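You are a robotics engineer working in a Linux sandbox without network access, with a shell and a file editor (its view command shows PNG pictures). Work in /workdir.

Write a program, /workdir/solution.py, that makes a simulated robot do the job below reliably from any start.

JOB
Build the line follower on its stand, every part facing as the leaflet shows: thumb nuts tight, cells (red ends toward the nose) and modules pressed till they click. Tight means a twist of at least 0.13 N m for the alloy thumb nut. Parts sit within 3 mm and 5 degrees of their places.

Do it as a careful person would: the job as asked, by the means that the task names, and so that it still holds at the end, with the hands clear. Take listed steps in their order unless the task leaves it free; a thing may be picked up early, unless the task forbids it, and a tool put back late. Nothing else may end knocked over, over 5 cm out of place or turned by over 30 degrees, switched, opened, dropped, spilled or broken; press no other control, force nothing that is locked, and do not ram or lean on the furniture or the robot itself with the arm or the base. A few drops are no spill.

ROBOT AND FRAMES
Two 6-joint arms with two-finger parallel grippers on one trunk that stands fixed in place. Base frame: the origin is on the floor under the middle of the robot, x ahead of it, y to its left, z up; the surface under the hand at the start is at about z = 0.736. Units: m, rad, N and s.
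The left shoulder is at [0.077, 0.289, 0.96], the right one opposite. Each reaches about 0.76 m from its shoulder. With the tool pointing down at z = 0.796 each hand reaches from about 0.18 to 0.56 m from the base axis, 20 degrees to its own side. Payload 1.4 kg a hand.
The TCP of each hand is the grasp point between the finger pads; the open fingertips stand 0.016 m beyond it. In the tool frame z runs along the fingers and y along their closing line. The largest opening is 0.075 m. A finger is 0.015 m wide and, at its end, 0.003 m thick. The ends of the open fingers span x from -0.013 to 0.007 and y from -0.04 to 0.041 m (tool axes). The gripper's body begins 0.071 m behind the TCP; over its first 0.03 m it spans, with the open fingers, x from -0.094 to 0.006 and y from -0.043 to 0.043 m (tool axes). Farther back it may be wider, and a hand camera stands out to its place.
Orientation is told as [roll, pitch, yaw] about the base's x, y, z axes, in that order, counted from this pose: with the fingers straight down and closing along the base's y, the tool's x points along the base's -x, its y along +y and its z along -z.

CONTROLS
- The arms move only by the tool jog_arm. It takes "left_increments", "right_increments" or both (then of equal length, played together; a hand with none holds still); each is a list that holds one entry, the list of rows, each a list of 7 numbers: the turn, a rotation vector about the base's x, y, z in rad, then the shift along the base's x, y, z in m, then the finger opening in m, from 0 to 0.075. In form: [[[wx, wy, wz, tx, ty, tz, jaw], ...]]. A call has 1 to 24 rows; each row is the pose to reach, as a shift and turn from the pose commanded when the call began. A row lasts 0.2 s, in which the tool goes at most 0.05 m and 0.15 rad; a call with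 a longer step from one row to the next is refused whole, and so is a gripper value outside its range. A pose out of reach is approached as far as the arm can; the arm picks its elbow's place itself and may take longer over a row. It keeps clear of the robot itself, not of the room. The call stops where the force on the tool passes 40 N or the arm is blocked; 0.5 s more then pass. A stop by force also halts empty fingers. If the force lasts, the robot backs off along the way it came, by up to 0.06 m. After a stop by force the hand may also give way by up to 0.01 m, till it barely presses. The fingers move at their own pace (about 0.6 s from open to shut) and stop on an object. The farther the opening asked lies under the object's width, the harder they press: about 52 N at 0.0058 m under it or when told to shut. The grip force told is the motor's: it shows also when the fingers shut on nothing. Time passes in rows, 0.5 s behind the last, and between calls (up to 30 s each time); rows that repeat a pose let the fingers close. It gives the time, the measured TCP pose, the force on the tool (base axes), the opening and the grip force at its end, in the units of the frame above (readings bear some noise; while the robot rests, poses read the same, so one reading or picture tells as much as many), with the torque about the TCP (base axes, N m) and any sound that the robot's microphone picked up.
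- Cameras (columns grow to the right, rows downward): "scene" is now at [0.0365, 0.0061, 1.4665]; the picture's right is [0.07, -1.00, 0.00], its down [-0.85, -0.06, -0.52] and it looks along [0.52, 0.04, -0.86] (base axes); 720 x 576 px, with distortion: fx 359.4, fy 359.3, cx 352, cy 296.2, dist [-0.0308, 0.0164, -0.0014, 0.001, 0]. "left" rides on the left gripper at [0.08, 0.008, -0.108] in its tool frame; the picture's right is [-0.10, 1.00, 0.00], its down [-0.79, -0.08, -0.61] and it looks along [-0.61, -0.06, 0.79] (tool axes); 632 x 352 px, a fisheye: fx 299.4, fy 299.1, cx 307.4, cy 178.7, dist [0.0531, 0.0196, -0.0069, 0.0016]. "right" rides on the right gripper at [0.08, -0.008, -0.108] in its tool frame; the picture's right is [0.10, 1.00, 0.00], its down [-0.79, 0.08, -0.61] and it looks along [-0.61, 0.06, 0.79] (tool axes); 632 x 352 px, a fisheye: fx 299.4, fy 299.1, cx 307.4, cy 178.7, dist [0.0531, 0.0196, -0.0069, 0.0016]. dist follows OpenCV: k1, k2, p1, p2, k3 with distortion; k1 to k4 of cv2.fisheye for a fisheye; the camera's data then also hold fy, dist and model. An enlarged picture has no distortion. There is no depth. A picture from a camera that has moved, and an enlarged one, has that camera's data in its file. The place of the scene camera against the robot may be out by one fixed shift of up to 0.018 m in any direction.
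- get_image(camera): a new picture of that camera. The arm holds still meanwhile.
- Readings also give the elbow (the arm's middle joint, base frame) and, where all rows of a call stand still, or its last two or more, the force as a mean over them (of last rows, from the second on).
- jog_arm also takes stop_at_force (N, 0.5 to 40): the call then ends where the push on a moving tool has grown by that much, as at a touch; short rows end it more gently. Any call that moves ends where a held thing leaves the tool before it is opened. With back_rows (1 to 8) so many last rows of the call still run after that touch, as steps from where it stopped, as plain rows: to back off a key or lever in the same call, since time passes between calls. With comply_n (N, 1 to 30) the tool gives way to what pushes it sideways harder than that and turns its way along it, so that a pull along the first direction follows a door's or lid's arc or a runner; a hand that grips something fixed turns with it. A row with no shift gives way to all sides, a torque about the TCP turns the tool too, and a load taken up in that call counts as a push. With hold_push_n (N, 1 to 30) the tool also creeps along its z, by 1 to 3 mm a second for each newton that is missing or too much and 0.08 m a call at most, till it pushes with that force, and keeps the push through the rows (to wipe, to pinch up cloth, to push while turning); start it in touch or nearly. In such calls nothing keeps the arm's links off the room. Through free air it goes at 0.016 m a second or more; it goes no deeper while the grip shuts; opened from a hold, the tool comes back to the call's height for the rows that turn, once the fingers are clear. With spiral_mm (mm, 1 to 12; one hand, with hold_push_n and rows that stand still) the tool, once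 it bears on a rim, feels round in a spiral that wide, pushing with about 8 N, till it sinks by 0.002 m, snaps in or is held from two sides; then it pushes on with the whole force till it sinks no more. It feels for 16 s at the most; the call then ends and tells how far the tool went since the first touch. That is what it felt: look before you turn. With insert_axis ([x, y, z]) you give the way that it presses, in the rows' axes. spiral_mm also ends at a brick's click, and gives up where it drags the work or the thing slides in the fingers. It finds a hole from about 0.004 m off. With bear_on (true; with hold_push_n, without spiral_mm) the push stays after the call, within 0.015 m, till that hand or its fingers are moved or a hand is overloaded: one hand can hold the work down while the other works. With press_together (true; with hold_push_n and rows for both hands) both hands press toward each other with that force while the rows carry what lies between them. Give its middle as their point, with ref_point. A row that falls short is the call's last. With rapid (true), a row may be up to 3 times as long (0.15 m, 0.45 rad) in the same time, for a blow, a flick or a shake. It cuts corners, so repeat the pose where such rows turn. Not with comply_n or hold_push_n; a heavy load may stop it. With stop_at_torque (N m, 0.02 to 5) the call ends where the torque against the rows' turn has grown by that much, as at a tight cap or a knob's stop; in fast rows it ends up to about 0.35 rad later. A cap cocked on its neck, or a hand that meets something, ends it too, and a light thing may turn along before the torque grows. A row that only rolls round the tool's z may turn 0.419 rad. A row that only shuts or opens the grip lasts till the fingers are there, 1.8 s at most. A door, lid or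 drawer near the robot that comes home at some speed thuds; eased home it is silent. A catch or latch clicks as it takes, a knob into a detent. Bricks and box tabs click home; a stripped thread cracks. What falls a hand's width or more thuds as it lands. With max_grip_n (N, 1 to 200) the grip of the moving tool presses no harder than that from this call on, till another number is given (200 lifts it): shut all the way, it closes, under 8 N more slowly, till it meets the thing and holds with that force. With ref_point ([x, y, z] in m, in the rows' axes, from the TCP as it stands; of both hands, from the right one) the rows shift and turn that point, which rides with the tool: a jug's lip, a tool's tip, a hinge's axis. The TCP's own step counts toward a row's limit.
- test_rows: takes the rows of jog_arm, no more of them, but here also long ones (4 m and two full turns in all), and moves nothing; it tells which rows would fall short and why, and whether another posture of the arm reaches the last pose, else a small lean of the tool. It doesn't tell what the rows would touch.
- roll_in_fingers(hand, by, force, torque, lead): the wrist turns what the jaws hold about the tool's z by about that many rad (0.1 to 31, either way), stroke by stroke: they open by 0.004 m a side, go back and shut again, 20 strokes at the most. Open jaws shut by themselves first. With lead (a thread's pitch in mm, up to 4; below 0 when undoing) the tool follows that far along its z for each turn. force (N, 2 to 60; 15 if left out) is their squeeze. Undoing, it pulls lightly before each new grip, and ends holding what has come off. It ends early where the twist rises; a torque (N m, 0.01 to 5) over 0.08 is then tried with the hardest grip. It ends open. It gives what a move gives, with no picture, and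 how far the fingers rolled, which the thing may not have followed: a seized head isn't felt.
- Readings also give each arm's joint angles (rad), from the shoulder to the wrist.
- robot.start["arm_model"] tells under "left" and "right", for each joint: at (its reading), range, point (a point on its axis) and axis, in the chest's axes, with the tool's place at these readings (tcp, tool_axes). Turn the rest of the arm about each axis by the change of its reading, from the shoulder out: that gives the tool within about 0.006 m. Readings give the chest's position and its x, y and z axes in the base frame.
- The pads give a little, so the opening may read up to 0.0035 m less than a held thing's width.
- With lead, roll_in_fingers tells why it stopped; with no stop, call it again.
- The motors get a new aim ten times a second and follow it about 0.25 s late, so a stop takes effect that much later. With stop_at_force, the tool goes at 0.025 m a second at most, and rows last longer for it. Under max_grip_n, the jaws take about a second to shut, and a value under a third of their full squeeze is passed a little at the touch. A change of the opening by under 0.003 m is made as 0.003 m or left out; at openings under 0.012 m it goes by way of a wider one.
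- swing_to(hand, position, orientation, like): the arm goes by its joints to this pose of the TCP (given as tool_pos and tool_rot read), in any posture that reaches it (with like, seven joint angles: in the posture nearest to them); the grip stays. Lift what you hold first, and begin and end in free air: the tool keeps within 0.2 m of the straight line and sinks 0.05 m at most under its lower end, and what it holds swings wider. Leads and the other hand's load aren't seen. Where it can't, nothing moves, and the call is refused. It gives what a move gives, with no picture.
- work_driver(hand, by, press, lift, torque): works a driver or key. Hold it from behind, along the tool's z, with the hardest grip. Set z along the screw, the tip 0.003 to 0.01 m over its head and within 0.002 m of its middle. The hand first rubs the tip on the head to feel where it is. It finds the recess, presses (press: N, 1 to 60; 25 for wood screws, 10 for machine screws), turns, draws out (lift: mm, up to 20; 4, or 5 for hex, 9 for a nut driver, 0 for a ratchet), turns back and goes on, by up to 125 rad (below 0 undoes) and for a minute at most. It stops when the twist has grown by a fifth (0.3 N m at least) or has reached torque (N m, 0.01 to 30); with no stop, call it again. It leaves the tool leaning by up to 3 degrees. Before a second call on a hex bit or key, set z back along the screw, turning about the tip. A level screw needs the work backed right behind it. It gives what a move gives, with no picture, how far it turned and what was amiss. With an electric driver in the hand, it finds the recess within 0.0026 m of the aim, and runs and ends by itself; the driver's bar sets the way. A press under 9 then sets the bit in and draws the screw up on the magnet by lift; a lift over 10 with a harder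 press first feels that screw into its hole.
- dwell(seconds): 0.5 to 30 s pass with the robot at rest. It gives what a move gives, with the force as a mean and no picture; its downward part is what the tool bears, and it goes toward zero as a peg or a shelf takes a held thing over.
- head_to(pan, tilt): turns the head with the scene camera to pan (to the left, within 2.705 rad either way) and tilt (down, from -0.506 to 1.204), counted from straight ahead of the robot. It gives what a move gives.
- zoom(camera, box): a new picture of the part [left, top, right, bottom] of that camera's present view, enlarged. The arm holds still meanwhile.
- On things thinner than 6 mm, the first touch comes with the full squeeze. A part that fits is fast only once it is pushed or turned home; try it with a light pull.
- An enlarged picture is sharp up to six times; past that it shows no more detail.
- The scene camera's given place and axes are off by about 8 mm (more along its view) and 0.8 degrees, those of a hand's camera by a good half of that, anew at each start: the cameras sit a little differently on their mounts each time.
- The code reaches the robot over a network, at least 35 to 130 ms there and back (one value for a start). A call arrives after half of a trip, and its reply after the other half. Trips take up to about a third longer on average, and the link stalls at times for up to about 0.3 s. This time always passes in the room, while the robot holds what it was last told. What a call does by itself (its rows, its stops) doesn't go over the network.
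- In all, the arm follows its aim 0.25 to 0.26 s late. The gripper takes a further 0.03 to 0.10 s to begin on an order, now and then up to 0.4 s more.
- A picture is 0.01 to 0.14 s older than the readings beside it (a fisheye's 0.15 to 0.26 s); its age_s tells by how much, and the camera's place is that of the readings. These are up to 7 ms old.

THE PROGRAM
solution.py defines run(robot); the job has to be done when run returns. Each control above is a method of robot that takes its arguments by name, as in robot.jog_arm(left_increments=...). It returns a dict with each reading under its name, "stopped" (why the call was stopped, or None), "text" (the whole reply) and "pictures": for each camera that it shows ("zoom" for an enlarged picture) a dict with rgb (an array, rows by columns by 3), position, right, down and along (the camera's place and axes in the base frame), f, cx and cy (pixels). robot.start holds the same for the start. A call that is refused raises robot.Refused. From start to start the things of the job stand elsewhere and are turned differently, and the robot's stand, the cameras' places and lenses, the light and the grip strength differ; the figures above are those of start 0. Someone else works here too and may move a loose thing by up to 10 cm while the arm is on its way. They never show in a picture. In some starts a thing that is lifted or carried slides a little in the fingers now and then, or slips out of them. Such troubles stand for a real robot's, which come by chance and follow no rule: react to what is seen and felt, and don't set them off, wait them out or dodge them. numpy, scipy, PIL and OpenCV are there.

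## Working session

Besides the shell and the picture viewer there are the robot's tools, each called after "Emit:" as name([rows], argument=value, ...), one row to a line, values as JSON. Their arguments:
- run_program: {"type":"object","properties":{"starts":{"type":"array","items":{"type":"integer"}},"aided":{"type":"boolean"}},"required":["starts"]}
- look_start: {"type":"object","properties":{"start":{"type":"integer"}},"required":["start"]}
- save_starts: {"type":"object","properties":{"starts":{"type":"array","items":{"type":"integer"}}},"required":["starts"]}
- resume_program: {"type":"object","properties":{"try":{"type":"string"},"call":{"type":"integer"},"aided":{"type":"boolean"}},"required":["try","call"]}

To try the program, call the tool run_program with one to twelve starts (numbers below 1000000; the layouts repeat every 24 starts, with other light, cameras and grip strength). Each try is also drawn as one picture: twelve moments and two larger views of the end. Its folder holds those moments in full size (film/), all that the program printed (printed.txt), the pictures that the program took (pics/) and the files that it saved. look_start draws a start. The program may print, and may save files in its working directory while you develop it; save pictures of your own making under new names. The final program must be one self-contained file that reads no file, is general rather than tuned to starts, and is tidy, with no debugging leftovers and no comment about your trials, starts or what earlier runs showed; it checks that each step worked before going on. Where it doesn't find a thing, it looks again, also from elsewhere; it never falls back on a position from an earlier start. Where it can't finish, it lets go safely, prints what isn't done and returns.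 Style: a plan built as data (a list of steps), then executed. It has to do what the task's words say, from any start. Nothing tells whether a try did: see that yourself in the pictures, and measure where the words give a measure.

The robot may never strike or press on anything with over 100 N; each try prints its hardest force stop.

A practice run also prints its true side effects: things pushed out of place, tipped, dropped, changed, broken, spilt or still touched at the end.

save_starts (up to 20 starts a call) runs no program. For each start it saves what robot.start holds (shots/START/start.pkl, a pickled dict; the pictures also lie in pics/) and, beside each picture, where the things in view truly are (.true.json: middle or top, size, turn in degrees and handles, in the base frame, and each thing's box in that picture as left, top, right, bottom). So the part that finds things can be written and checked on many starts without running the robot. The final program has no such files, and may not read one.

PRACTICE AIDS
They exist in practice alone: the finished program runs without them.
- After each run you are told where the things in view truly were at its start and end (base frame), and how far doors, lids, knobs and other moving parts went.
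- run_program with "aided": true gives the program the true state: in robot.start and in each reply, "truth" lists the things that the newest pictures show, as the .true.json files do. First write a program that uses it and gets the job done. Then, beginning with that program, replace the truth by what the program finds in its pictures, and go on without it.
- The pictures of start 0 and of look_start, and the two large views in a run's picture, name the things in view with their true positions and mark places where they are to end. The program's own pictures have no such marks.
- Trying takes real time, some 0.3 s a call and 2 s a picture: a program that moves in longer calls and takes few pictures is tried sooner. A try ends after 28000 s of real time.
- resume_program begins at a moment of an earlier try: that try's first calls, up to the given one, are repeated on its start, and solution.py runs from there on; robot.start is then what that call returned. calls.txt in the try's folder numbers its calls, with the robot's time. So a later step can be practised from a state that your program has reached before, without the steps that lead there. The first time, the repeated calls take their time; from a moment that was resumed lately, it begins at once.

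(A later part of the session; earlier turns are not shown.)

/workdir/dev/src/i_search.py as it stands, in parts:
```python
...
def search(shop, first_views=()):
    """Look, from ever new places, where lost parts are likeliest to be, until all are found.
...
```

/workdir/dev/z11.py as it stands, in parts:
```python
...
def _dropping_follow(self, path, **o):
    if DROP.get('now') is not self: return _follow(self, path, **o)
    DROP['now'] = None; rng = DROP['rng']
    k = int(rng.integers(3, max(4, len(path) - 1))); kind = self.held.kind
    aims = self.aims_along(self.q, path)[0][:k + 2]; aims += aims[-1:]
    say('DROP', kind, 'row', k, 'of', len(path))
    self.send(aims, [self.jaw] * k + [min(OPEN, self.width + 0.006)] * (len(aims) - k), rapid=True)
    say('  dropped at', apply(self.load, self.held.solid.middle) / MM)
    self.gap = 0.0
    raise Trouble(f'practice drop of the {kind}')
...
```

View /workdir/pics/m1.png

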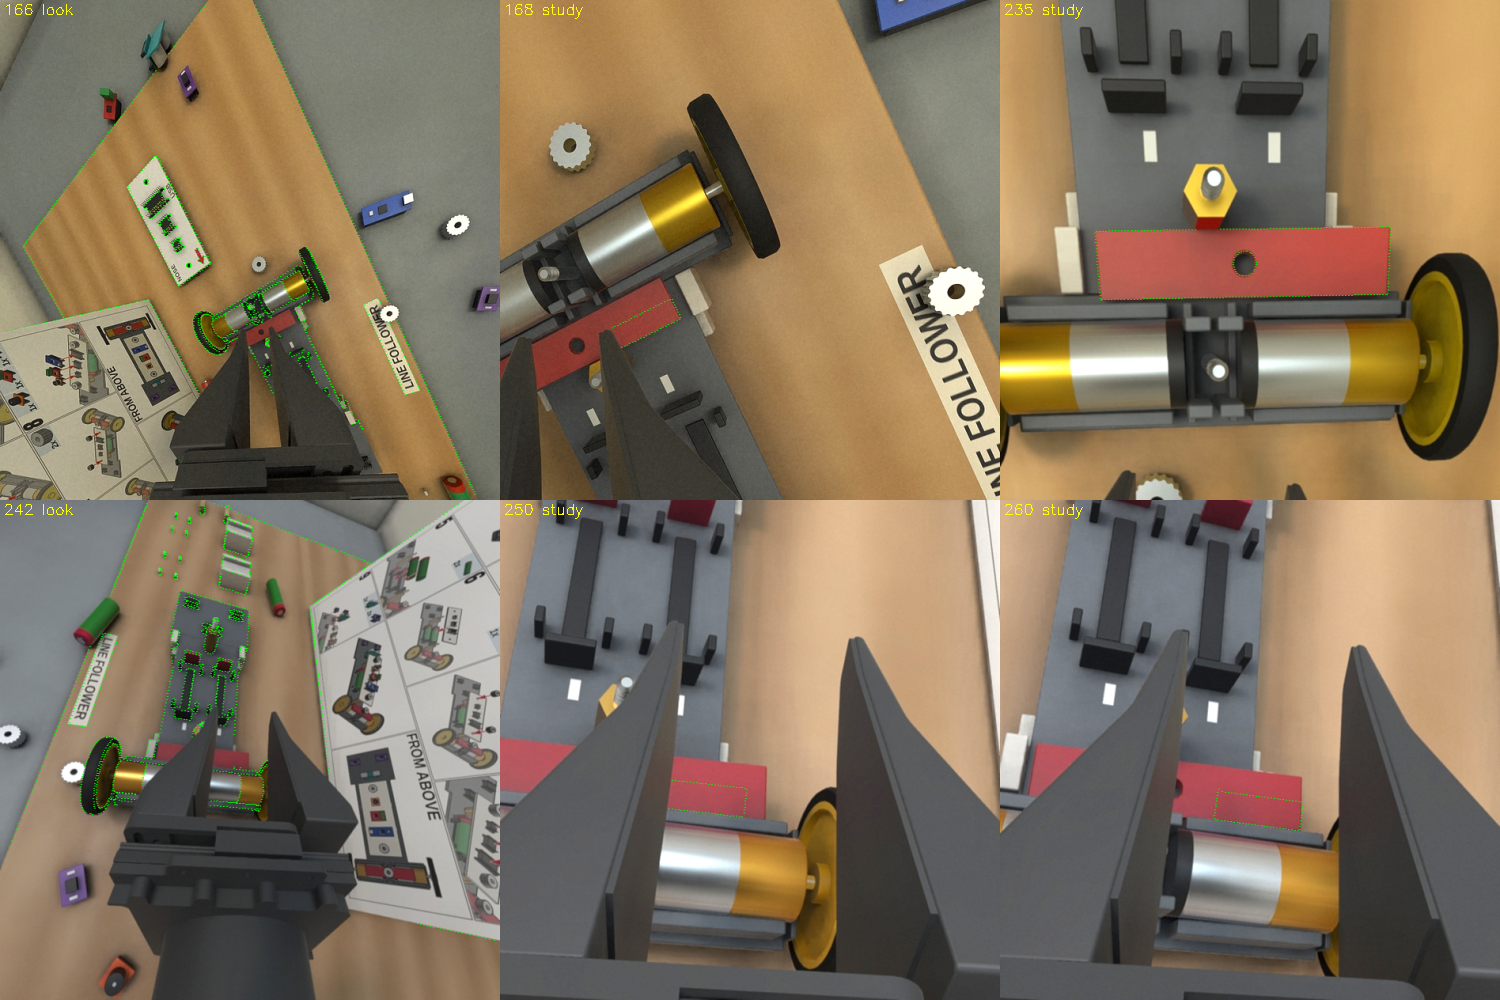

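```bash
cd /workdir/dev; for s in 1 3 4 5 7; do echo "== $s"; ./L 071_start$s/ 130 | grep -E "TROUBLE|dropped at|STEP" | grep -v practice | awk '{printf "%s | ", $0} END {print ""}' | sed 's/=== STEP //g; s/dropped at/@/g; s/TROUBLE/T/g; s/\.[0-9]*//g'; done
```

```text
== 1

== 3

== 4

== 5

== 7
cat: '/workdir/runs/071_start1/*/log.txt': No such file or directory
cat: '/workdir/runs/071_start3/*/log.txt': No such file or directory
cat: '/workdir/runs/071_start4/*/log.txt': No such file or directory
cat: '/workdir/runs/071_start5/*/log.txt': No such file or directory
cat: '/workdir/runs/071_start7/*/log.txt': No such file or directory
```

```bash
cd /workdir/dev; cat src/m_nut.py; grep -n "COMPASS\|def within_reach\|def outer_points\|def lying\|def settled" src/*.py
```

```text
# ----------------------------------------------------------------------------
# Screwing a thumb nut down
# ----------------------------------------------------------------------------

PITCH = 0.8 * MM
THREAD = 6 * PITCH
TIGHT = 0.15
WRIST_DRAG = 0.07
PUSH = 1.5
TIP_ROOM = 2 * MM
LIGHT_SQUEEZE, SQUEEZE = 0.0032, 0.008
STEADY_ELBOW = -0.83


class Spanner:
    """A hand's postures round a nut, ordered so that going through them turns it clockwise.

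    A slight lean is best, as the wrist can then make the strokes while the arm stays nearly still.
    """

    STEP = 2 * np.pi / len(SYMMETRIES["thumb nut"])
    CENTRED = np.diag(1 / np.r_[np.radians([2, 2, 8]), 2.2 * MM, 2.2 * MM, 2.2 * MM])

    def __init__(self, shop, nut, seat):
        self.shop, self.nut, self.seat = shop, nut, seat
        grips, terrain, choices = grips_of(nut.kind, 5), shop.terrain(nut), []
        for hand in shop.hands:
            costs, openings = holds(hand, tools_at(nut.kind, shift(z=-TIP_ROOM) @ seat, grips), grips, terrain,
                                    rise=THREAD + TIP_ROOM)
            for k in np.flatnonzero(np.isfinite(costs).sum(0) > 3):
                q = hand.calibration.rough_joints(seat @ SYMMETRIES[nut.kind] @ grips.poses[k])
                usable = np.isfinite(costs[:, k]) & (q[:, 2] > STEADY_ELBOW)
                for possible, run in itertools.groupby(np.argsort(q[:, 5]), usable.__getitem__):
                    run = list(run)
                    if possible and len(run) > 3:
                        cost = ((60 + 100 * np.ptp(q[run, :3], axis=0).sum()) / (len(run) - 1) + 2 * grips.costs[k]
                                + costs[run, k].mean() + (hand is not shop.working))
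                        choices.append((cost, hand, SYMMETRIES[nut.kind][run[0]] @ grips.poses[k], grips.widths[k],
                                        openings[run, k].min(), q[run]))
        if not choices:
            raise Trouble("there is no room to turn the thumb nut")
        _, self.hand, self.grip, self.width, opening, q = min(choices, key=lambda choice: choice[0])
        self.open, self.shut = min(opening, self.width + 0.012), self.width - LIGHT_SQUEEZE
        self.last, self.middle = len(q) - 1, np.argmin(np.abs(q[:, 5]))
        self.at, self.pace = self.middle, min(1.45, 0.17 / np.abs(np.diff(q[:, :5], axis=0)).max())
        self.q = q  #D
        say('spanner', self.hand.hand, len(q), self.middle, 'pace', self.pace, 'along', self.grip[:3, 2], 'tip', apply(self.grip, np.array([0, 0, .016])) / MM, self.open / MM)  #D

    def tool(self, place):
        return shift(z=self.nut.thread) @ self.seat @ frame(rot_z(-place * self.STEP)) @ self.grip

    def sweep(self, end, pace, push=0.0):
        """Aims that lead from the present place of the stroke to another, with a gentle start and finish."""
        hand, rows = self.hand, np.arange(1, int(abs(end - self.at) / pace + 1.2 * pace) + 2)
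        speeds = np.minimum(pace, 0.5 * np.minimum(rows, rows[::-1]))
        places = self.at + (end - self.at) * np.cumsum(speeds) / speeds.sum()
        start, *path = (hand.joints(self.tool(place)) for place in (self.at, *places))
        wrench = np.r_[0, 0, 0, -push * UP]
        return [aim + hand.loaded(q, self.nut.middle, wrench)
                for aim, q in zip(hand.aims_along(start, path)[0], [*path, path[-1]])]

    def note_place(self):
        turn = self.hand.pose[:3, :3] @ self.tool(self.last / 2)[:3, :3].T
        self.at = self.last / 2 - rot_vector(turn)[2] / self.STEP

    def go_back(self, start):
        """Ease off, open, go back and see that the fingers stand round the nut."""
        hand, back = self.hand, self.sweep(start, self.pace)
        rest = hand.aim_for(hand.q, np.zeros(6))
        if hand.send([rest, rest, *back], [hand.jaw] + [self.open] * (len(back) + 1), rapid=True)["stopped"]:
            raise Trouble("the hand is held up at the thumb nut")
        self.off = fmt(difference(hand.pose, self.tool(start)))[3:]  #D
        hand.settle(self.tool(start), self.nut.middle, self.CENTRED, 3)
        self.note_place()

    def turn(self, end, pace, **options):
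        """Shut the fingers and turn the nut; tells whether the turn was stopped."""
        hand, start = self.hand, self.at
        shutting = [hand.aim_for(hand.q, np.zeros(6))] if hand.jaw != self.shut else []
        aims = shutting + self.sweep(end, pace, PUSH)
        stopped = hand.send(aims, [self.shut] * len(aims), **options)["stopped"]
        self.note_place()
        say('  stroke', self.off, start, self.at, self.nut.thread / MM, 'gap', hand.gap / MM, hand.reply[hand.hand + '_grasp_force'], 'twist', hand.twist, fmt(difference(hand.pose, self.tool(self.at)))[[0, 1, 3, 4, 5]])  #D
        if hand.gap < max(self.shut + 0.0008, self.width - 0.005):
            raise Trouble("the fingers have lost the thumb nut")
        self.nut.thread = max(0.0, self.nut.thread - (self.at - start) * self.STEP / (2 * np.pi) * PITCH)
        return stopped

    def resists(self):
        """With a new grip, where the wrist reads truest, try short turns: a tight nut holds the hand back."""
        self.go_back(max(0, min(self.middle, self.last - 1)))
        twists = []
        for step in (0.3, 0.3, 0.3):
            self.turn(self.at + step, 0.5)
            twists.append(self.hand.twist - WRIST_DRAG)
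        self.hand.grip(self.shut)
        return max(twists) > TIGHT

    def tighten(self):
        """Run the nut down briskly with a light grip, then with a hard one and a feel for its stop,
        until it has twice withstood the twist of a tight one."""
        hand, nut = self.hand, self.nut
        hand.jaw = self.open
        self.shop.travel(hand, hand.joints(shift(z=0.018) @ self.tool(self.at)))
        if not locate(self.shop, hand, nut, [shift(z=nut.thread) @ self.seat]):
            lose(self.shop, nut)
            raise Trouble("the thumb nut is not on its stud")
        hand.approach(self.tool(self.at))
        while nut.thread > 0.2 * PITCH:
            self.go_back(0)
            self.turn(min(self.last, (nut.thread / PITCH - 0.08) * 2 * np.pi / self.STEP), self.pace, rapid=True)
        self.shut = self.width - SQUEEZE
        for _ in range(int(7 * 2 * np.pi / self.STEP / self.last)):
            self.go_back(0)
            stopped = self.turn(self.last, 0.5, stop_at_torque=0.16)
            if (stopped or hand.twist > TIGHT + WRIST_DRAG) and self.resists() and self.resists():
                hand.grip(self.open)
                withdraw(hand)
                return hand
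        raise Trouble("the thumb nut does not get tight")
src/c_kit.py:192:def settled(kind, R):
src/g_sight.py:7:COMPASS = rot_z(np.arange(16) * np.pi / 8)[:, 0]
src/g_sight.py:12:def within_reach(points):
src/g_sight.py:113:def outer_points(kind):
src/g_sight.py:117:def lying(kind, R, place, terrain):
src/g_sight.py:151:    for stance, R in leaning(kind, COMPASS):
src/g_sight.py:161:    heights = terrain.height(place + np.multiply.outer(shares, COMPASS * solid.span))
src/g_sight.py:166:    return leaning(kind, [unit((heights.mean() - heights[0]) @ COMPASS + 1e-9)])
src/g_sight.py:260:                                                   COMPASS).reshape(-1, 3)) - view.project(place)
src/g_sight.py:263:    bore, ring = np.split(tone, [len(COMPASS)], axis=1)
src/k_handle.py:104:    for way, share in itertools.product(COMPASS, (0.35, 0.65)):
```

```bash
cd /workdir/dev; sed -i 's#cat /workdir/runs/$1\*/log.txt#d=/workdir/runs/$1; [ -d $d ] || d="$d*"; cat $d/log.txt#' L; for s in 1 3 4 5 7; do echo "== $s"; ./L 071_start$s 130 | grep -E "TROUBLE|dropped at|STEP" | grep -v practice | awk '{printf "%s | ", $0} END {print ""}' | sed 's/=== STEP //g; s/\[[0-9]* [0-9]*s\] dropped at/@/g; s/TROUBLE/T/g; s/\.[0-9]*//g'; done
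```

```text
== 1
[36 90s] 0 near drive unit | @ [97 -29 105] | [80 171s] 1 far drive unit | [107 208s] 2 clamp bar | [133 248s] T the clamp bar is no longer where it was | @ [65 -3 106] | [188 331s] 3 nut on the clamp bar | [284 529s] 4 far cell | @ [11 17 63] | [392 723s] 5 near cell | [392 723s] T no cell is to be found | [404 739s] T the fingers do not get round the cell | [411 749s] T the fingers do not get round the cell | [441 788s] 6 upper deck | @ [9 -2 85] | [476 852s] 7 front nut on the deck | @ [-47 0 86] | [562 1034s] 8 rear nut on the deck | @ [209 52 84] | [677 1261s] 9 buzzer | [702 1296s] 10 driver | @ [61 -161 56] | [756 1404s] 11 controller | [784 1447s] 12 range sensor | @ [209 -198 47] | [832 1536s] 13 far line sensor | [854 1571s] 14 near line sensor | @ [-103 19 164] | 
== 3
[68 208s] 0 near drive unit | [104 256s] 1 far drive unit | [112 297s] T the fingers do not get round the drive unit | @ [77 5 107] | [189 440s] 2 clamp bar | [240 517s] 3 nut on the clamp bar | @ [110 0 86] | [339 709s] 4 far cell | @ [63 -166 89] | [379 768s] 5 near cell | @ [-147 -197 25] | [423 864s] 6 upper deck | @ [23 11 96] | [501 1032s] T no deck is to be found | [555 1164s] 7 front nut on the deck | [790 1657s] T the thumb nut does not get tight | [878 1887s] T the thumb nut does not get tight | [910 1951s] 8 rear nut on the deck | @ [101 -0 173] | [1028 2190s] 9 buzzer | [1050 2229s] 10 driver | @ [10 5 104] | [1114 2326s] T no driver is to be found | [1175 2428s] T no driver is to be found | [1234 2524s] T no driver is to be found | [1296 2624s] T no driver is to be found | [1342 2700s] T the right hand was stopped on its way: out of reach | [1387 2770s] 11 controller | @ [40 1 98] | [1443 2851s] 12 range sensor | @ [-74 -3 100] | [1514 2980s] 13 far line sensor | @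 [-56 18 342] | [1586 3106s] 14 near line sensor | @ [-147 -209 45] | 
== 4
[74 175s] 0 near drive unit | @ [115 -40 78] | [124 260s] 1 far drive unit | @ [106 50 103] | [168 329s] 2 clamp bar | @ [-98 65 107] | [215 401s] 3 nut on the clamp bar | @ [169 3 93] | [369 691s] 4 far cell | [400 739s] 5 near cell | [430 778s] 6 upper deck | @ [26 7 102] | [483 889s] 7 front nut on the deck | @ [-18 -64 94] | [592 1130s] 8 rear nut on the deck | @ [312 -13 82] | [728 1416s] 9 buzzer | @ [9 -210 45] | [813 1564s] 10 driver | @ [249 -42 54] | [839 1626s] T the fingers do not get round the driver | [882 1700s] 11 controller | @ [167 -187 24] | [926 1775s] 12 range sensor | @ [-56 -167 94] | [1000 1919s] 13 far line sensor | [1025 1958s] 14 near line sensor | @ [-104 -27 52] | 
== 5
[53 145s] 0 near drive unit | @ [115 -42 80] | [110 262s] 1 far drive unit | @ [-230 50 87] | [160 360s] 2 clamp bar | @ [79 16 92] | [225 462s] 3 nut on the clamp bar | @ [107 2 93] | [322 667s] 4 far cell | [353 717s] 5 near cell | [380 756s] 6 upper deck | @ [9 -2 88] | [431 849s] 7 front nut on the deck | @ [-40 -189 44] | [524 1063s] 8 rear nut on the deck | [534 1090s] T the thumb nut is no longer where it was | @ [22 -135 100] | [693 1428s] 9 buzzer | @ [171 -207 17] | [750 1531s] 10 driver | @ [-73 -210 48] | [798 1633s] 11 controller | @ [169 -189 41] | [866 1749s] 12 range sensor | @ [-152 -219 57] | [933 1880s] 13 far line sensor | @ [-124 22 84] | [1059 2092s] 14 near line sensor | [1059 2092s] T no line sensor is to be found | [1115 2181s] T no line sensor is to be found | [1181 2286s] T no line sensor is to be found | [1241 2381s] T no line sensor is to be found | [1299 2463s] T no line sensor is to be found | 
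== 7
[54 137s] 0 near drive unit | [82 176s] 1 far drive unit | [90 188s] T the drive unit slipped out of the fingers | @ [-4 51 225] | [140 282s] 2 clamp bar | @ [-269 61 93] | [206 395s] 3 nut on the clamp bar | @ [109 -2 83] | [382 738s] 4 far cell | [422 802s] 5 near cell | @ [-71 -61 139] | [475 876s] 6 upper deck | @ [96 40 123] | [528 1006s] 7 front nut on the deck | @ [145 -79 95] | [552 1078s] T the fingers do not get round the thumb nut | [577 1129s] T the thumb nut is no longer where it was | [655 1290s] 8 rear nut on the deck | @ [206 -100 54] | [809 1607s] 9 buzzer | [856 1688s] 10 driver | [898 1766s] 11 controller | @ [36 -30 94] | [956 1862s] 12 range sensor | @ [171 -221 44] | [1014 1973s] 13 far line sensor | @ [-47 -7 138] | [1048 2020s] 14 near line sensor | 
```

```bash
cd /workdir/dev; ./L 071_start3 165 | sed -n '/STEP 7/,/STEP 8/p' | grep -vE "nudge|travel|look |held|lined" | awk '!/stroke/ || (++n % 12 == 0)' | head -70
```

```text
[555 1164s] === STEP 7 front nut on the deck
[555 1164s] start thumb nut 5.11 right width 17.8 33.8 skew 0.0 along [-0.29 0.18 -0.94] tip [-0.67 0.39 2.46] 1
[558 1169s] study [166.17 58.24 6.21] [('thum', 0, 457, 271, 0.96), ('thum', 0, 457, 271, 0.96), ('thum', 0, 456, 270, 0.97), ('thum', 0, 457, 271, 0.96)]
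[558 1169s] found off by [-0.01 -0. -2.22 -0.39 0.34 -0.13]
[559 1173s] at grip [0.14 0.01 0.3 -2.28 -0.41 0.16]
[561 1175s] settled [0.1 0.01 0.08 -0.42 -0.07 -0.15] [0.51 -3.77 -1.18]
[562 1176s] gripped 15.7 of 17.8 49.9
[564 1178s] stop 2.12 True [-48. 0. 63.] tilt 0.0 along [-0.24 0.24 -0.94] 33.8
[571 1187s] touched True [-0.63 -0.41 -0.55 5.55 3.23 0.07] [5.48 3.29 0.] [0.57 -0.89 4.7]
[574 1190s] line up [0.54 0.31 -0.37 1.44 1.26 -2.01] [0.27 0.15 -0.12 2.12 3.17 -1.01]
[576 1193s] dipped [-0.93 -1.24 2.24 -0.15 -1.02 2.66] gate 6.5 [3.78 -5.76 0.42]
[577 1194s] down [0.22 -0.06 0.11 -0.16 -1.21 -0.18] [-4.64 9.17 -0.54]
[580 1197s] located thumb nut 0.78 [-0.06 0.09 -0.03 0.12 -0.45 0.5]
[580 1197s] spanner right 6 3 pace 1.45 along [-0.33 0.09 -0.94] tip [-0.74 0.2 4.96] 29.8
[582 1200s] located thumb nut 0.84 [0.13 -0.22 0.04 -0.1 -0.14 0.18]
[607 1258s] stroke [-0.17 0.38 -1.36] -0.04 5.01 2.95 gap 16.2 13.6 twist 0.08 [-0.1 0.29 -0.51 -0.02 -1.67]
[632 1316s] stroke [1.56 -0.64 -1.62] -0.02 5.01 0.94 gap 16.2 14.1 twist 0.05 [-0.58 0.21 -0.5 -2.13 -1.91]
[656 1387s] stroke [0.85 -0.18 -1.61] -0.01 4.93 0.0 gap 16.8 36.9 twist 0.2 [0.1 0.24 -0.28 1.23 -1.44]
[678 1428s] stroke [0.12 -0.18 -0.85] 3.63 3.89 0.0 gap 15.7 32.4 twist 0.18 [-0.06 0.13 -0.17 0.61 -0.38]
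[699 1468s] stroke [-0.19 -0.5 0.77] 3.6 3.9 0.0 gap 15.9 34.9 twist 0.07 [0.07 0.48 -0.15 0.95 1.19]
[727 1522s] stroke [0.71 -0.56 0.33] 3.23 3.5 0.0 gap 16.8 36.5 twist 0.17 [0.07 0.24 0.25 0.08 0.8]
[748 1556s] stroke [0.14 -1.53 -1.08] 3.47 3.76 0.0 gap 16.8 37.5 twist 0.14 [-0. 0.17 0.41 -0.99 -0.52]
[769 1594s] stroke [-0.12 -1.47 -0.23] 3.46 3.73 0.0 gap 16.8 37.3 twist 0.05 [-0.07 0.04 -0.03 -0.51 0.45]
[790 1657s] TROUBLE the thumb nut does not get tight
[792 1659s] spanner right 6 3 pace 1.45 along [-0.33 0.09 -0.94] tip [-0.74 0.2 4.96] 29.8
[794 1661s] located thumb nut 0.85 [0.05 -0.29 0. -0.29 -0.25 0.2]
[799 1675s] stroke [-1.32 -1.18 -1.25] -0.03 5.0 0.0 gap 15.9 31.6 twist 0.06 [0.4 0.2 -0.83 1.57 -1.25]
[840 1770s] stroke [-0.11 -0.64 0.37] -0.05 5.0 0.0 gap 16.5 52.1 twist 0.11 [-0.11 0.04 -0.44 -1.31 -0.14]
[864 1844s] stroke [-0.33 0.42 0.48] -0.04 4.96 0.0 gap 16.8 37.3 twist 0.18 [-0.18 -0. -0.86 -1.25 -0.08]
[878 1887s] TROUBLE the thumb nut does not get tight
[880 1890s] spanner right 6 3 pace 1.45 along [-0.33 0.09 -0.94] tip [-0.74 0.2 4.96] 29.8
[882 1892s] located thumb nut 0.83 [0.05 -0.33 0.1 -0.58 -0.2 0.19]
[893 1925s] stroke [-1.28 -1.38 -0.73] -0.03 4.94 0.0 gap 16.8 37.0 twist 0.2 [-0.09 0.03 -0.93 -0.56 -0.83]
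[908 1947s] located thumb nut 0.9 [0.12 -0.37 0.03 -0.73 -0.37 0.37]
[910 1951s] located deck 0.9 [-0.25 -0.06 -0.1 0.29 -0.01 -0.05]
[910 1951s] TRUTH thumb [-47.6 1. 63.5] y90 t0 thumb [113.8 -0.1 60.5] y275 t0 chass [0.2 -0. 37.5] y-0 t0
[910 1951s] done 7 787 s 355 calls
[910 1951s] === STEP 8 rear nut on the deck
```

```bash
cd /workdir/dev; ./L 071_start3 165 | sed -n '/STEP 7/,/STEP 8/p' | grep stroke | awk '{gsub(/\[/,"");gsub(/\]/,""); if ($1>645) printf "%s:%.1f-%.1f g%s f%d t%s | ", $1,$7,$8,$11,$12,$14} END {print ""}'; echo; ./L 071_start3 165 | sed -n '/STEP 8/,/STEP 9/p' | grep stroke | tail -10 | awk '{gsub(/\[/,"");gsub(/\]/,""); printf "%s:%.1f-%.1f g%s f%d t%s | ", $1,$7,$8,$11,$12,$14} END {print ""}'; grep -n "def grip" -A32 src/e_arm.py; grep -n "def send" -A40 src/e_arm.py
```

```text
646:-0.0-5.0 g16.8 f37 t0.12 | 648:-0.0-5.0 g16.8 f37 t0.17 | 650:-0.0-4.9 g16.8 f36 t0.2 | 652:-0.0-4.9 g16.8 f37 t0.21 | 654:-0.0-5.0 g16.8 f37 t0.2 | 656:-0.0-4.9 g16.8 f36 t0.2 | 658:-0.0-4.9 g16.8 f37 t0.29 | 660:3.0-3.3 g16.2 f34 t0.04 | 661:3.3-3.6 g15.9 f32 t0.05 | 662:3.6-3.9 g15.7 f32 t0.2 | 667:-0.1-5.0 g16.8 f37 t0.11 | 669:-0.0-4.9 g16.8 f37 t0.28 | 671:3.0-3.3 g16.5 f36 t0.05 | 672:3.3-3.6 g15.9 f34 t0.05 | 673:3.6-3.9 g15.7 f32 t0.24 | 676:3.0-3.3 g16.5 f35 t0.06 | 677:3.3-3.6 g15.9 f33 t0.03 | 678:3.6-3.9 g15.7 f32 t0.18 | 681:-0.0-4.9 g16.8 f37 t0.29 | 683:3.0-3.3 g16.5 f36 t0.08 | 684:3.3-3.6 g16.2 f34 t-0.03 | 685:3.6-3.9 g15.7 f33 t0.11 | 688:-0.0-4.9 g16.5 f37 t0.27 | 690:3.0-3.3 g16.5 f37 t0.06 | 691:3.3-3.6 g16.2 f35 t0.05 | 692:3.6-3.9 g15.7 f34 t0.11 | 695:-0.0-4.9 g16.5 f36 t0.28 | 697:3.0-3.3 g16.5 f39 t0.11 | 698:3.3-3.6 g16.2 f36 t0.04 | 699:3.6-3.9 g15.9 f34 t0.07 | 702:-0.0-4.9 g16.5 f35 t0.25 | 704:3.0-3.3 g16.5 f38 t0.12 | 705:3.3-3.6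 g16.2 f37 t0.03 | 706:3.6-3.9 g15.9 f34 t0.02 | 710:-0.0-5.0 g16.5 f34 t0.17 | 714:-0.0-4.9 g16.5 f37 t0.33 | 719:3.0-3.3 g16.5 f52 t0.09 | 720:3.3-3.6 g16.5 f52 t0.04 | 721:3.6-3.9 g15.9 f51 t0.02 | 724:-0.0-4.9 g15.9 f52 t0.38 | 726:3.0-3.2 g16.8 f37 t0.2 | 727:3.2-3.5 g16.8 f36 t0.17 | 728:3.5-3.8 g16.5 f35 t0.11 | 732:-0.0-4.9 g15.9 f34 t0.35 | 734:3.0-3.2 g16.8 f36 t0.16 | 735:3.2-3.5 g16.8 f35 t0.11 | 736:3.5-3.8 g16.8 f35 t0.1 | 739:-0.0-4.9 g15.9 f34 t0.29 | 741:3.0-3.2 g16.8 f37 t0.23 | 742:3.2-3.5 g16.8 f36 t0.16 | 743:3.5-3.8 g16.8 f35 t0.11 | 746:3.0-3.2 g16.8 f38 t0.21 | 747:3.2-3.5 g16.8 f38 t0.19 | 748:3.5-3.8 g16.8 f37 t0.14 | 751:-0.0-4.9 g15.7 f33 t0.23 | 753:3.0-3.2 g16.8 f36 t0.21 | 754:3.2-3.5 g16.8 f36 t0.17 | 755:3.5-3.7 g16.8 f36 t0.11 | 758:-0.0-4.9 g15.7 f33 t0.23 | 760:3.0-3.2 g16.8 f37 t0.22 | 761:3.2-3.4 g16.8 f37 t0.15 | 762:3.4-3.7 g16.8 f36 t0.14 | 765:-0.0-4.9 g15.7 f32 t0.25 | 767:3.0-3.2 g16.8 f38 t0.22 | 768:3.2-3.5 g16.8 f37 t0.21 | 769:3.5-3.7 g16.8 f37 t0.05 | 772:-0.0-5.0 g15.7 f31 t0.19 | 774:-0.0-4.9 g15.7 f32 t0.22 | 776:-0.0-5.0 g15.7 f32 t0.2 | 778:-0.0-5.0 g15.7 f32 t0.18 | 780:-0.0-5.0 g15.7 f33 t0.21 | 782:-0.0-5.0 g15.7 f32 t0.11 | 784:-0.0-5.0 g15.7 f32 t0.06 | 786:-0.0-5.0 g15.7 f32 t0.13 | 788:-0.0-5.0 g15.9 f32 t0.14 | 790:-0.0-5.0 g15.9 f31 t0.09 | 797:-0.0-5.0 g15.9 f31 t0.11 | 799:-0.0-5.0 g15.9 f31 t0.06 | 801:-0.0-5.0 g15.9 f31 t0.09 | 803:-0.0-5.0 g15.9 f31 t0.06 | 808:-0.0-5.0 g15.9 f31 t0.02 | 813:-0.1-5.0 g15.9 f31 t-0.01 | 818:-0.0-5.0 g15.9 f33 t0.02 | 822:-0.0-5.0 g15.9 f51 t-0.01 | 824:-0.0-5.0 g16.2 f32 t0.02 | 829:-0.0-5.0 g15.9 f51 t-0.01 | 834:-0.0-5.0 g16.2 f32 t0.05 | 836:-0.1-5.0 g16.2 f52 t0.01 | 838:-0.0-5.0 g16.2 f52 t0.07 | 840:-0.1-5.0 g16.5 f52 t0.11 | 842:-0.1-5.0 g16.5 f51 t0.1 | 844:-0.1-5.0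 g16.5 f39 t0.09 | 846:-0.0-5.0 g16.5 f38 t0.13 | 848:-0.0-5.0 g16.8 f39 t0.03 | 850:-0.1-5.0 g16.8 f38 t0.09 | 852:-0.1-5.0 g16.8 f38 t0.12 | 854:-0.1-5.0 g16.8 f37 t0.15 | 856:-0.1-5.0 g16.8 f37 t0.12 | 858:-0.0-5.0 g16.8 f37 t0.14 | 860:-0.0-5.0 g16.8 f37 t0.15 | 862:-0.1-5.0 g16.8 f37 t0.13 | 864:-0.0-5.0 g16.8 f37 t0.18 | 866:-0.0-5.0 g16.8 f37 t0.21 | 868:-0.0-5.0 g16.8 f37 t0.17 | 870:-0.0-5.0 g16.8 f37 t0.18 | 872:-0.1-5.0 g16.8 f37 t0.15 | 874:-0.0-5.0 g16.8 f36 t0.17 | 876:-0.0-5.0 g16.8 f36 t0.18 | 878:-0.1-4.9 g16.8 f36 t0.2 | 885:-0.0-5.0 g16.8 f37 t0.22 | 887:-0.0-5.0 g16.8 f37 t0.2 | 889:-0.0-5.0 g16.8 f36 t0.16 | 891:-0.0-5.0 g16.8 f36 t0.16 | 893:-0.0-4.9 g16.8 f37 t0.2 | 895:-0.0-4.9 g16.8 f37 t0.24 | 897:3.0-3.3 g15.9 f32 t0.05 | 898:3.3-3.5 g15.7 f31 t0.2 | 899:3.5-3.7 g15.9 f31 t0.29 | 902:3.0-3.3 g15.9 f31 t0.05 | 903:3.3-3.5 g15.7 f52 t0.24 | 904:3.5-3.7 g15.7 f51 t0.43 | 

1004:-0.1-14.0 g16.8 f23 t-0.01 | 1006:-0.0-14.0 g16.2 f14 t0.04 | 1009:-0.1-14.0 g16.5 f18 t0.03 | 1013:-0.0-6.6 g15.7 f36 t0.01 | 1015:7.0-7.2 g16.5 f35 t0.35 | 1016:7.2-7.4 g16.8 f36 t0.28 | 1017:7.4-7.7 g16.8 f37 t0.27 | 1020:7.0-7.2 g16.5 f35 t0.34 | 1021:7.2-7.4 g16.5 f36 t0.32 | 1022:7.4-7.6 g16.8 f37 t0.26 | 
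364:    def grip(self, *openings):
365-        """Move the fingers to each of some openings in turn, and let the joints rest."""
366-        jaws = [openings[0], *openings]
367-        return self.send([self.aim_for(self.q, np.zeros(6))] * len(jaws), jaws)
251:    def send(self, aims, jaws=None, **options):
252-        """Play joint aims, one a row, with more rows put in where a step is too long."""
253-        jaws = [self.jaw] * len(aims) if jaws is None else jaws
254-        limit = np.array([0.14, 0.046]) * (3 if options.get("rapid") else 1)
255-        rows, last = [], self.aim
256-        for aim, jaw in zip(aims, jaws):
257-            count = 1
258-            while True:
259-                steps = np.linspace(last, aim, count + 1)
260-                poses = forward(steps)
261-                if np.all(np.linalg.norm(difference(poses[1:], poses[:-1]).reshape(-1, 2, 3), axis=2) < limit):
262-                    break
263-                count += 1
264-            rows += [(step, jaw) for step in steps[1:]]
265-            last = aim
266-        for first in range(0, len(rows), 24):
267-            batch = rows[first:first + 24]
268-            start = forward(self.aim)
269-            increments = [[*difference(forward(aim), start).tolist(), float(jaw)] for aim, jaw in batch]
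270-            reply = self.robot.jog_arm(**{self.hand + "_increments": [increments]}, **options)
271-            if "out of reach" in reply["text"]:
272-                reply["stopped"] = reply["stopped"] or "out of reach"
273-            self.aim, self.jaw = batch[-1]
274-            self.take(reply)
275-            if reply["stopped"]:
276-                self.swing(self.aim)
277-                break
278-        return reply
279-
280-    def swing(self, aim):
281-        """Set the aim outright, to one near by: after a stop of either hand, this makes the aim known again."""
282-        pose = self.stand @ forward(aim)
283-        turn = Rotation.from_matrix(pose[:3, :3] @ TOOL_DOWN).as_euler("xyz")
284-        try:
285-            reply = self.robot.swing_to(hand=self.hand, position=pose[:3, 3].tolist(), orientation=turn.tolist(),
286-                                        like=self.angles)
287-        except self.robot.Refused:
288-            say('SWING REFUSED', traceback.format_exc()[-300:])  #D
289-            row = [*difference(forward(aim), forward(self.aim)).tolist(), self.jaw]
290-            reply = self.robot.jog_arm(**{self.hand + "_increments": [[row, row]]}, rapid=True)
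291-        self.aim = aim
```

```bash
cd /workdir/dev; cat > h9.py <<'E'
import re,glob,sys
for d in sorted(sum((glob.glob(f'/workdir/runs/{p}*') for p in sys.argv[1:]),[])):
    try: L=open(d+'/log.txt').read().splitlines()
    except: continue
    out=[];cur=None
    for l in L:
        l=re.sub(r'np.float64|[()]','',l)
        if 'spanner' in l:
            m=re.search(r'spanner (\w+) (\d+) (\d+)',l);cur=[m.group(1)[0]+m.group(2),[],0];out.append(cur)
        m=re.search(r'stroke \[.*?\] +(\S+) (\S+) (\S+) gap (\S+) (\S+) twist (\S+)',l)
        if m:
            a,b,t,g,f,tw=map(float,m.groups())
            if t==0 and b-a<.4 and a>.5: cur[1].append(tw)
            elif t==0: cur[2]+=1
    print(d[-14:],' | '.join(f"{n} x{k} "+' '.join('%.2f'%max(t[i:i+3]) for i in range(0,len(t),3)) for n,t,k in out)[:200])
E
python h9.py 060 068 071
```

```text
ns/060_start15 l6 x2 0.29 0.34 | l15 x3 0.43 0.38 | l9 x4 0.49 0.49
ns/060_start31 r7 x2 0.24 0.27 | l16 x3 0.22 0.17 0.18 0.29 0.29 | l7 x8 0.16 0.16 0.19 0.23 0.22 0.19 0.25 0.25
ns/060_start39 l8 x3 0.19 0.33 0.36 | l15 x0 0.37 0.44 | l9 x0 0.33 0.26
uns/060_start7 r7 x2 0.26 0.31 | l16 x0 0.34 0.39 | l7 x0 0.31 0.24
s/068_start102 r6 x3 0.22 0.38 0.41 | l16 x0 0.30 0.38 | l8 x1 0.35 0.36
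ns/068_start12 l9 x4 0.28 0.22 0.41 0.35 | l16 x1 0.14 0.42 0.48 | l16 x2 0.37 0.42
ns/068_start13 r16 x0 0.38 0.40 | r8 x10 0.38 0.39 | r15 x0 0.29 0.35
ns/068_start14 r15 x0 0.23 0.27 | r8 x2 0.17 0.49 0.35 | r15 x0 0.31 0.38
ns/068_start15 l6 x2 0.05 | l8 x1 0.38 0.36 | l15 x0 0.29 0.29 | l9 x13 0.43 0.44
s/068_start173 r11 x2 0.26 0.18 0.28 0.29 | l15 x2 0.21 0.16 0.26 0.26 | r7 x1 0.32 0.38
ns/068_start22 r9 x1 0.38 0.36 | l9 x0 0.28 0.27 | r8 x1 0.39 0.45
uns/068_start8 r8 x2 0.40 0.40 | l15 x5 0.19 0.12 0.18 0.16 0.24 0.17 0.27 0.24 | l6 x1 0.25 0.34
uns/071_start0 
uns/071_start1 r15 x2 0.22 0.34 0.28 | r15 x0 0.39 0.36 | r15 x0 0.50 0.38
s/071_start179 
uns/071_start3 r15 x1 0.25 0.23 | r6 x32 0.20 0.24 0.18 0.11 0.11 0.11 0.12 0.09 0.20 0.16 0.23 0.21 0.21 0.22 0.22 | r6 x33  | r6 x6 0.29 0.43 | r15 x0 0.35 0.34
uns/071_start4 r6 x2 0.32 0.29 | l15 x1 0.39 0.50 | l8 x0 0.26 0.30
uns/071_start5 r11 x2 0.09 0.47 0.36 | l15 x1 0.22 0.27 0.25 | r7 x1 0.44 0.43
uns/071_start6 
uns/071_start7 r7 x2 0.33 0.35 | l16 x0 0.31 0.30 | l7 x1 0.40 0.32
```

```bash
cd /workdir/dev; ./L 071_start5 150 | sed -n '/STEP 13/,$p' | grep -E "study|start|TROUBLE|dropped" | awk '{print}' | grep -E "start|TROUBLE|dropped|\[\('line" | cut -c1-125 | head -50; echo; ./L 071_start3 150 | sed -n '/STEP 10/,/STEP 11/p' | grep -E "start|TROUBLE|dropped|\[\('driv" | grep -v "study \[10\." | cut -c1-100 | head -30
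```

```text
[933 1880s] start line sensor 1.12 left width 24.0 40.0 skew 0.0 along [-0. -0. -1.] tip [-1. 0. 4.3] 1
[936 1885s] study [19.23 -208.89 -4.95] [('line', 0, 715, 404, 0.83), ('line', 0, 715, 404, 0.83), ('line', 0, 715, 404, 0.83
[941 1895s] dropped at [-124.94 22.53 84.72]
[941 1895s] TROUBLE practice drop of the line sensor
[944 1897s] study [-124.94 22.53 84.72] [('line', 4, -621, 401, 0.1), ('line', 4, -621, 401, 0.1)]
[947 1901s] study [-148.72 20.4 7.] [('line', 70, -194, 552, 0.34), ('line', 70, -194, 552, 0.34), ('line', 80, -476, 552, 0.
[950 1907s] study [-124.94 22.53 84.72] [('line', 2, -9999, 0, 0.0), ('line', 2, -9999, 0, 0.0)]
[962 1926s] study [-124.94 22.53 84.72] [('line', 2, -9999, 0, 0.0), ('line', 2, -9999, 0, 0.0)]
[969 1934s] study [-124.94 22.53 84.72] [('line', 2, -9999, 0, 0.0), ('line', 2, -9999, 0, 0.0)]
[978 1949s] study [-124.94 22.53 84.72] [('line', 6, -231, 206, 0.36), ('line', 6, -231, 206, 0.36)]
[988 1967s] study [-124.94 22.53 84.72] [('line', 2, -9999, 0, 0.0), ('line', 2, -9999, 0, 0.0)]
[989 1967s] study [-132.4 5.4 7.] [('line', 138, 298, 312, 0.12), ('line', 138, 298, 312, 0.12), ('line', 42, 293, 322, 0.08)
[1005 1997s] start line sensor 6.21 right width 16.0 32.0 skew 0.0 along [0.3 0.17 -0.94] tip [0. -2.65 4.94] 145
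[1008 2010s] study [329.12 -72.91 7.05] [('line', 0, 669, 375, 0.76), ('line', 0, 669, 375, 0.76), ('line', 0, 669, 375, 0.76
[1017 2024s] start line sensor 1.12 left width 24.0 40.0 skew 0.0 along [0. 0. -1.] tip [-1. 0. 4.3] 145
[1022 2033s] study [171.22 -209.52 -4.95] [('line', 0, 759, 401, 0.84), ('line', 0, 759, 401, 0.84), ('line', 0, 759, 401, 0.
[1059 2092s] TROUBLE no line sensor is to be found
[1062 2095s] study [-124.94 22.53 84.72] [('line', 5, -655, 435, 0.14), ('line', 5, -655, 435, 0.14)]
[1063 2095s] study [-218.58 51.49 7.] [('line', 95, -319, 247, 0.1), ('line', 95, -319, 247, 0.1), ('line', 84, -241, 161, 0.
[1071 2104s] study [-124.94 22.53 84.72] [('line', 2, -9999, 0, 0.0), ('line', 2, -9999, 0, 0.0)]
[1091 2138s] study [-124.94 22.53 84.72] [('line', 2, -9999, 0, 0.0), ('line', 2, -9999, 0, 0.0)]
[1092 2138s] study [-340.8 25.91 7.] [('line', 91, -498, 279, 0.08), ('line', 91, -498, 279, 0.08), ('line', 76, -303, 167, 0
[1107 2164s] study [-124.94 22.53 84.72] [('line', 2, -1062, 430, 0.0), ('line', 2, -1062, 430, 0.0)]
[1115 2181s] TROUBLE no line sensor is to be found
[1120 2190s] study [-124.94 22.53 84.72] [('line', 3, -635, 400, 0.12), ('line', 3, -635, 400, 0.12)]
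[1123 2193s] study [-149.83 15.62 7.] [('line', 70, -236, 552, 0.37), ('line', 70, -236, 552, 0.37), ('line', 70, -169, 298, 
[1126 2198s] study [-124.94 22.53 84.72] [('line', 2, -62, 24, 0.0), ('line', 2, -62, 24, 0.0)]
[1138 2217s] study [-124.94 22.53 84.72] [('line', 2, -9999, 0, 0.0), ('line', 2, -9999, 0, 0.0)]
[1143 2222s] study [-141.89 4.49 7.] [('line', 76, -337, 404, 0.26), ('line', 76, -337, 404, 0.26), ('line', 78, -530, 391, 0
[1152 2239s] study [-124.94 22.53 84.72] [('line', 1, -9999, 0, 0.24), ('line', 1, -9999, 0, 0.24)]
[1156 2243s] study [-124.94 22.53 84.72] [('line', 5, -730, 406, 0.06), ('line', 5, -730, 406, 0.06)]
[1158 2243s] study [-240.59 24.59 7.] [('line', 97, -568, 328, 0.06), ('line', 97, -568, 328, 0.06), ('line', 81, -411, 230, 
[1163 2256s] study [-124.94 22.53 84.72] [('line', 2, -9999, 0, 0.0), ('line', 2, -9999, 0, 0.0)]
[1173 2272s] study [-124.94 22.53 84.72] [('line', 2, -9999, 0, 0.0), ('line', 2, -9999, 0, 0.0)]
[1174 2272s] study [-132.36 5.36 7.] [('line', 138, 309, 310, 0.12), ('line', 138, 309, 310, 0.12), ('line', 161, 281, 403, 0
[1181 2286s] TROUBLE no line sensor is to be found
[1186 2295s] study [-124.94 22.53 84.72] [('line', 4, -639, 402, 0.12), ('line', 4, -639, 402, 0.12)]
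[1189 2299s] study [-148.79 15.74 7.] [('line', 70, -167, 544, 0.37), ('line', 70, -167, 544, 0.37), ('line', 70, -204, 542, 
[1192 2305s] study [-124.94 22.53 84.72] [('line', 2, -9999, 0, 0.0), ('line', 2, -9999, 0, 0.0)]
[1204 2324s] study [-124.94 22.53 84.72] [('line', 2, -9999, 0, 0.0), ('line', 2, -9999, 0, 0.0)]
[1211 2332s] study [-124.94 22.53 84.72] [('line', 2, -9999, 0, 0.0), ('line', 2, -9999, 0, 0.0)]
[1220 2346s] study [-124.94 22.53 84.72] [('line', 6, -237, 215, 0.27), ('line', 6, -237, 215, 0.27)]
[1231 2368s] study [-124.94 22.53 84.72] [('line', 2, -9999, 0, 0.0), ('line', 2, -9999, 0, 0.0)]
[1232 2368s] study [-132.29 6.18 7.] [('line', 137, 307, 313, 0.12), ('line', 137, 307, 313, 0.12), ('line', 43, 303, 320, 0.
[1241 2381s] study [-124.94 22.53 84.72] [('line', 2, -9999, 0, 0.0), ('line', 2, -9999, 0, 0.0)]
[1241 2381s] TROUBLE no line sensor is to be found
[1244 2385s] study [-124.94 22.53 84.72] [('line', 1, -463, 388, 0.1), ('line', 1, -463, 388, 0.1)]
[1247 2389s] study [-149.84 15.72 7.] [('line', 70, -173, 298, 0.22), ('line', 70, -173, 298, 0.22), ('line', 79, -326, 463, 
[1250 2394s] study [-124.94 22.53 84.72] [('line', 2, -9999, 0, 0.0), ('line', 2, -9999, 0, 0.0)]
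[1263 2413s] study [-124.94 22.53 84.72] [('line', 2, -9999, 0, 0.0), ('line', 2, -9999, 0, 0.0)]

[1050 2229s] start driver 6.14 right width 28.0 44.0 skew 0.0 along [0.29 0.18 -0.94] tip [-0.77 0. 
[1053 2234s] study [454.94 -113.46 -2.96] [('driv', 0, 941, 545, 0.95), ('driv', 0, 941, 545, 0.95),
[1058 2245s] dropped at [10.66 5.03 104.83]
[1058 2245s] TROUBLE practice drop of the driver
[1114 2326s] TROUBLE no driver is to be found
[1124 2337s] study [57.77 81.86 7.] [('driv', 64, 120, 79, 0.66), ('driv', 64, 120, 79, 0.66), ('dri
[1149 2379s] study [-4.8 91.62 7.] [('driv', 89, 212, 177, 0.4), ('driv', 89, 212, 177, 0.4), ('driv
[1175 2428s] TROUBLE no driver is to be found
[1185 2438s] study [57.03 80.66 7.] [('driv', 64, 110, 73, 0.68), ('driv', 64, 110, 73, 0.68), ('dri
[1209 2478s] study [-4.45 91.98 7.] [('driv', 89, 251, 196, 0.41), ('driv', 89, 251, 196, 0.41), ('d
[1234 2524s] TROUBLE no driver is to be found
[1242 2530s] study [57.16 80.81 7.] [('driv', 64, 119, 80, 0.65), ('driv', 64, 119, 80, 0.65), ('dri
[1267 2572s] study [-4.15 93.64 7.] [('driv', 89, 244, 192, 0.42), ('driv', 89, 244, 192, 0.42), ('d
[1296 2624s] TROUBLE no driver is to be found
[1307 2636s] study [56.52 81.07 7.] [('driv', 64, 115, 76, 0.69), ('driv', 64, 115, 76, 0.69), ('dri
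[1332 2680s] study [-4.8 91.7 7.] [('driv', 89, 219, 181, 0.43), ('driv', 89, 219, 181, 0.43), ('dri
[1342 2700s] TROUBLE the right hand was stopped on its way: out of reach
[1352 2707s] study [65.01 75.97 7.] [('driv', 71, 29, 426, 0.75), ('driv', 71, 29, 426, 0.75), ('lin
[1352 2707s] start driver 8.06 right width 28.0 44.0 skew 0.0 along [-0.65 0.06 -0.75] tip [1.63 0. 
[1355 2726s] study [25.36 2.33 70.62] [('driv', 71, -128, 439, 0.92), ('driv', 71, -128, 439, 0.92)]
[1365 2741s] start driver 1.87 right width 28.0 44.0 skew 0.0 along [-0.09 -0.15 -0.98] tip [-1.85 0
[1368 2743s] study [20.17 -209.73 -3.] [('driv', 0, 1069, 562, 0.77), ('driv', 0, 1069, 562, 0.77), 
```

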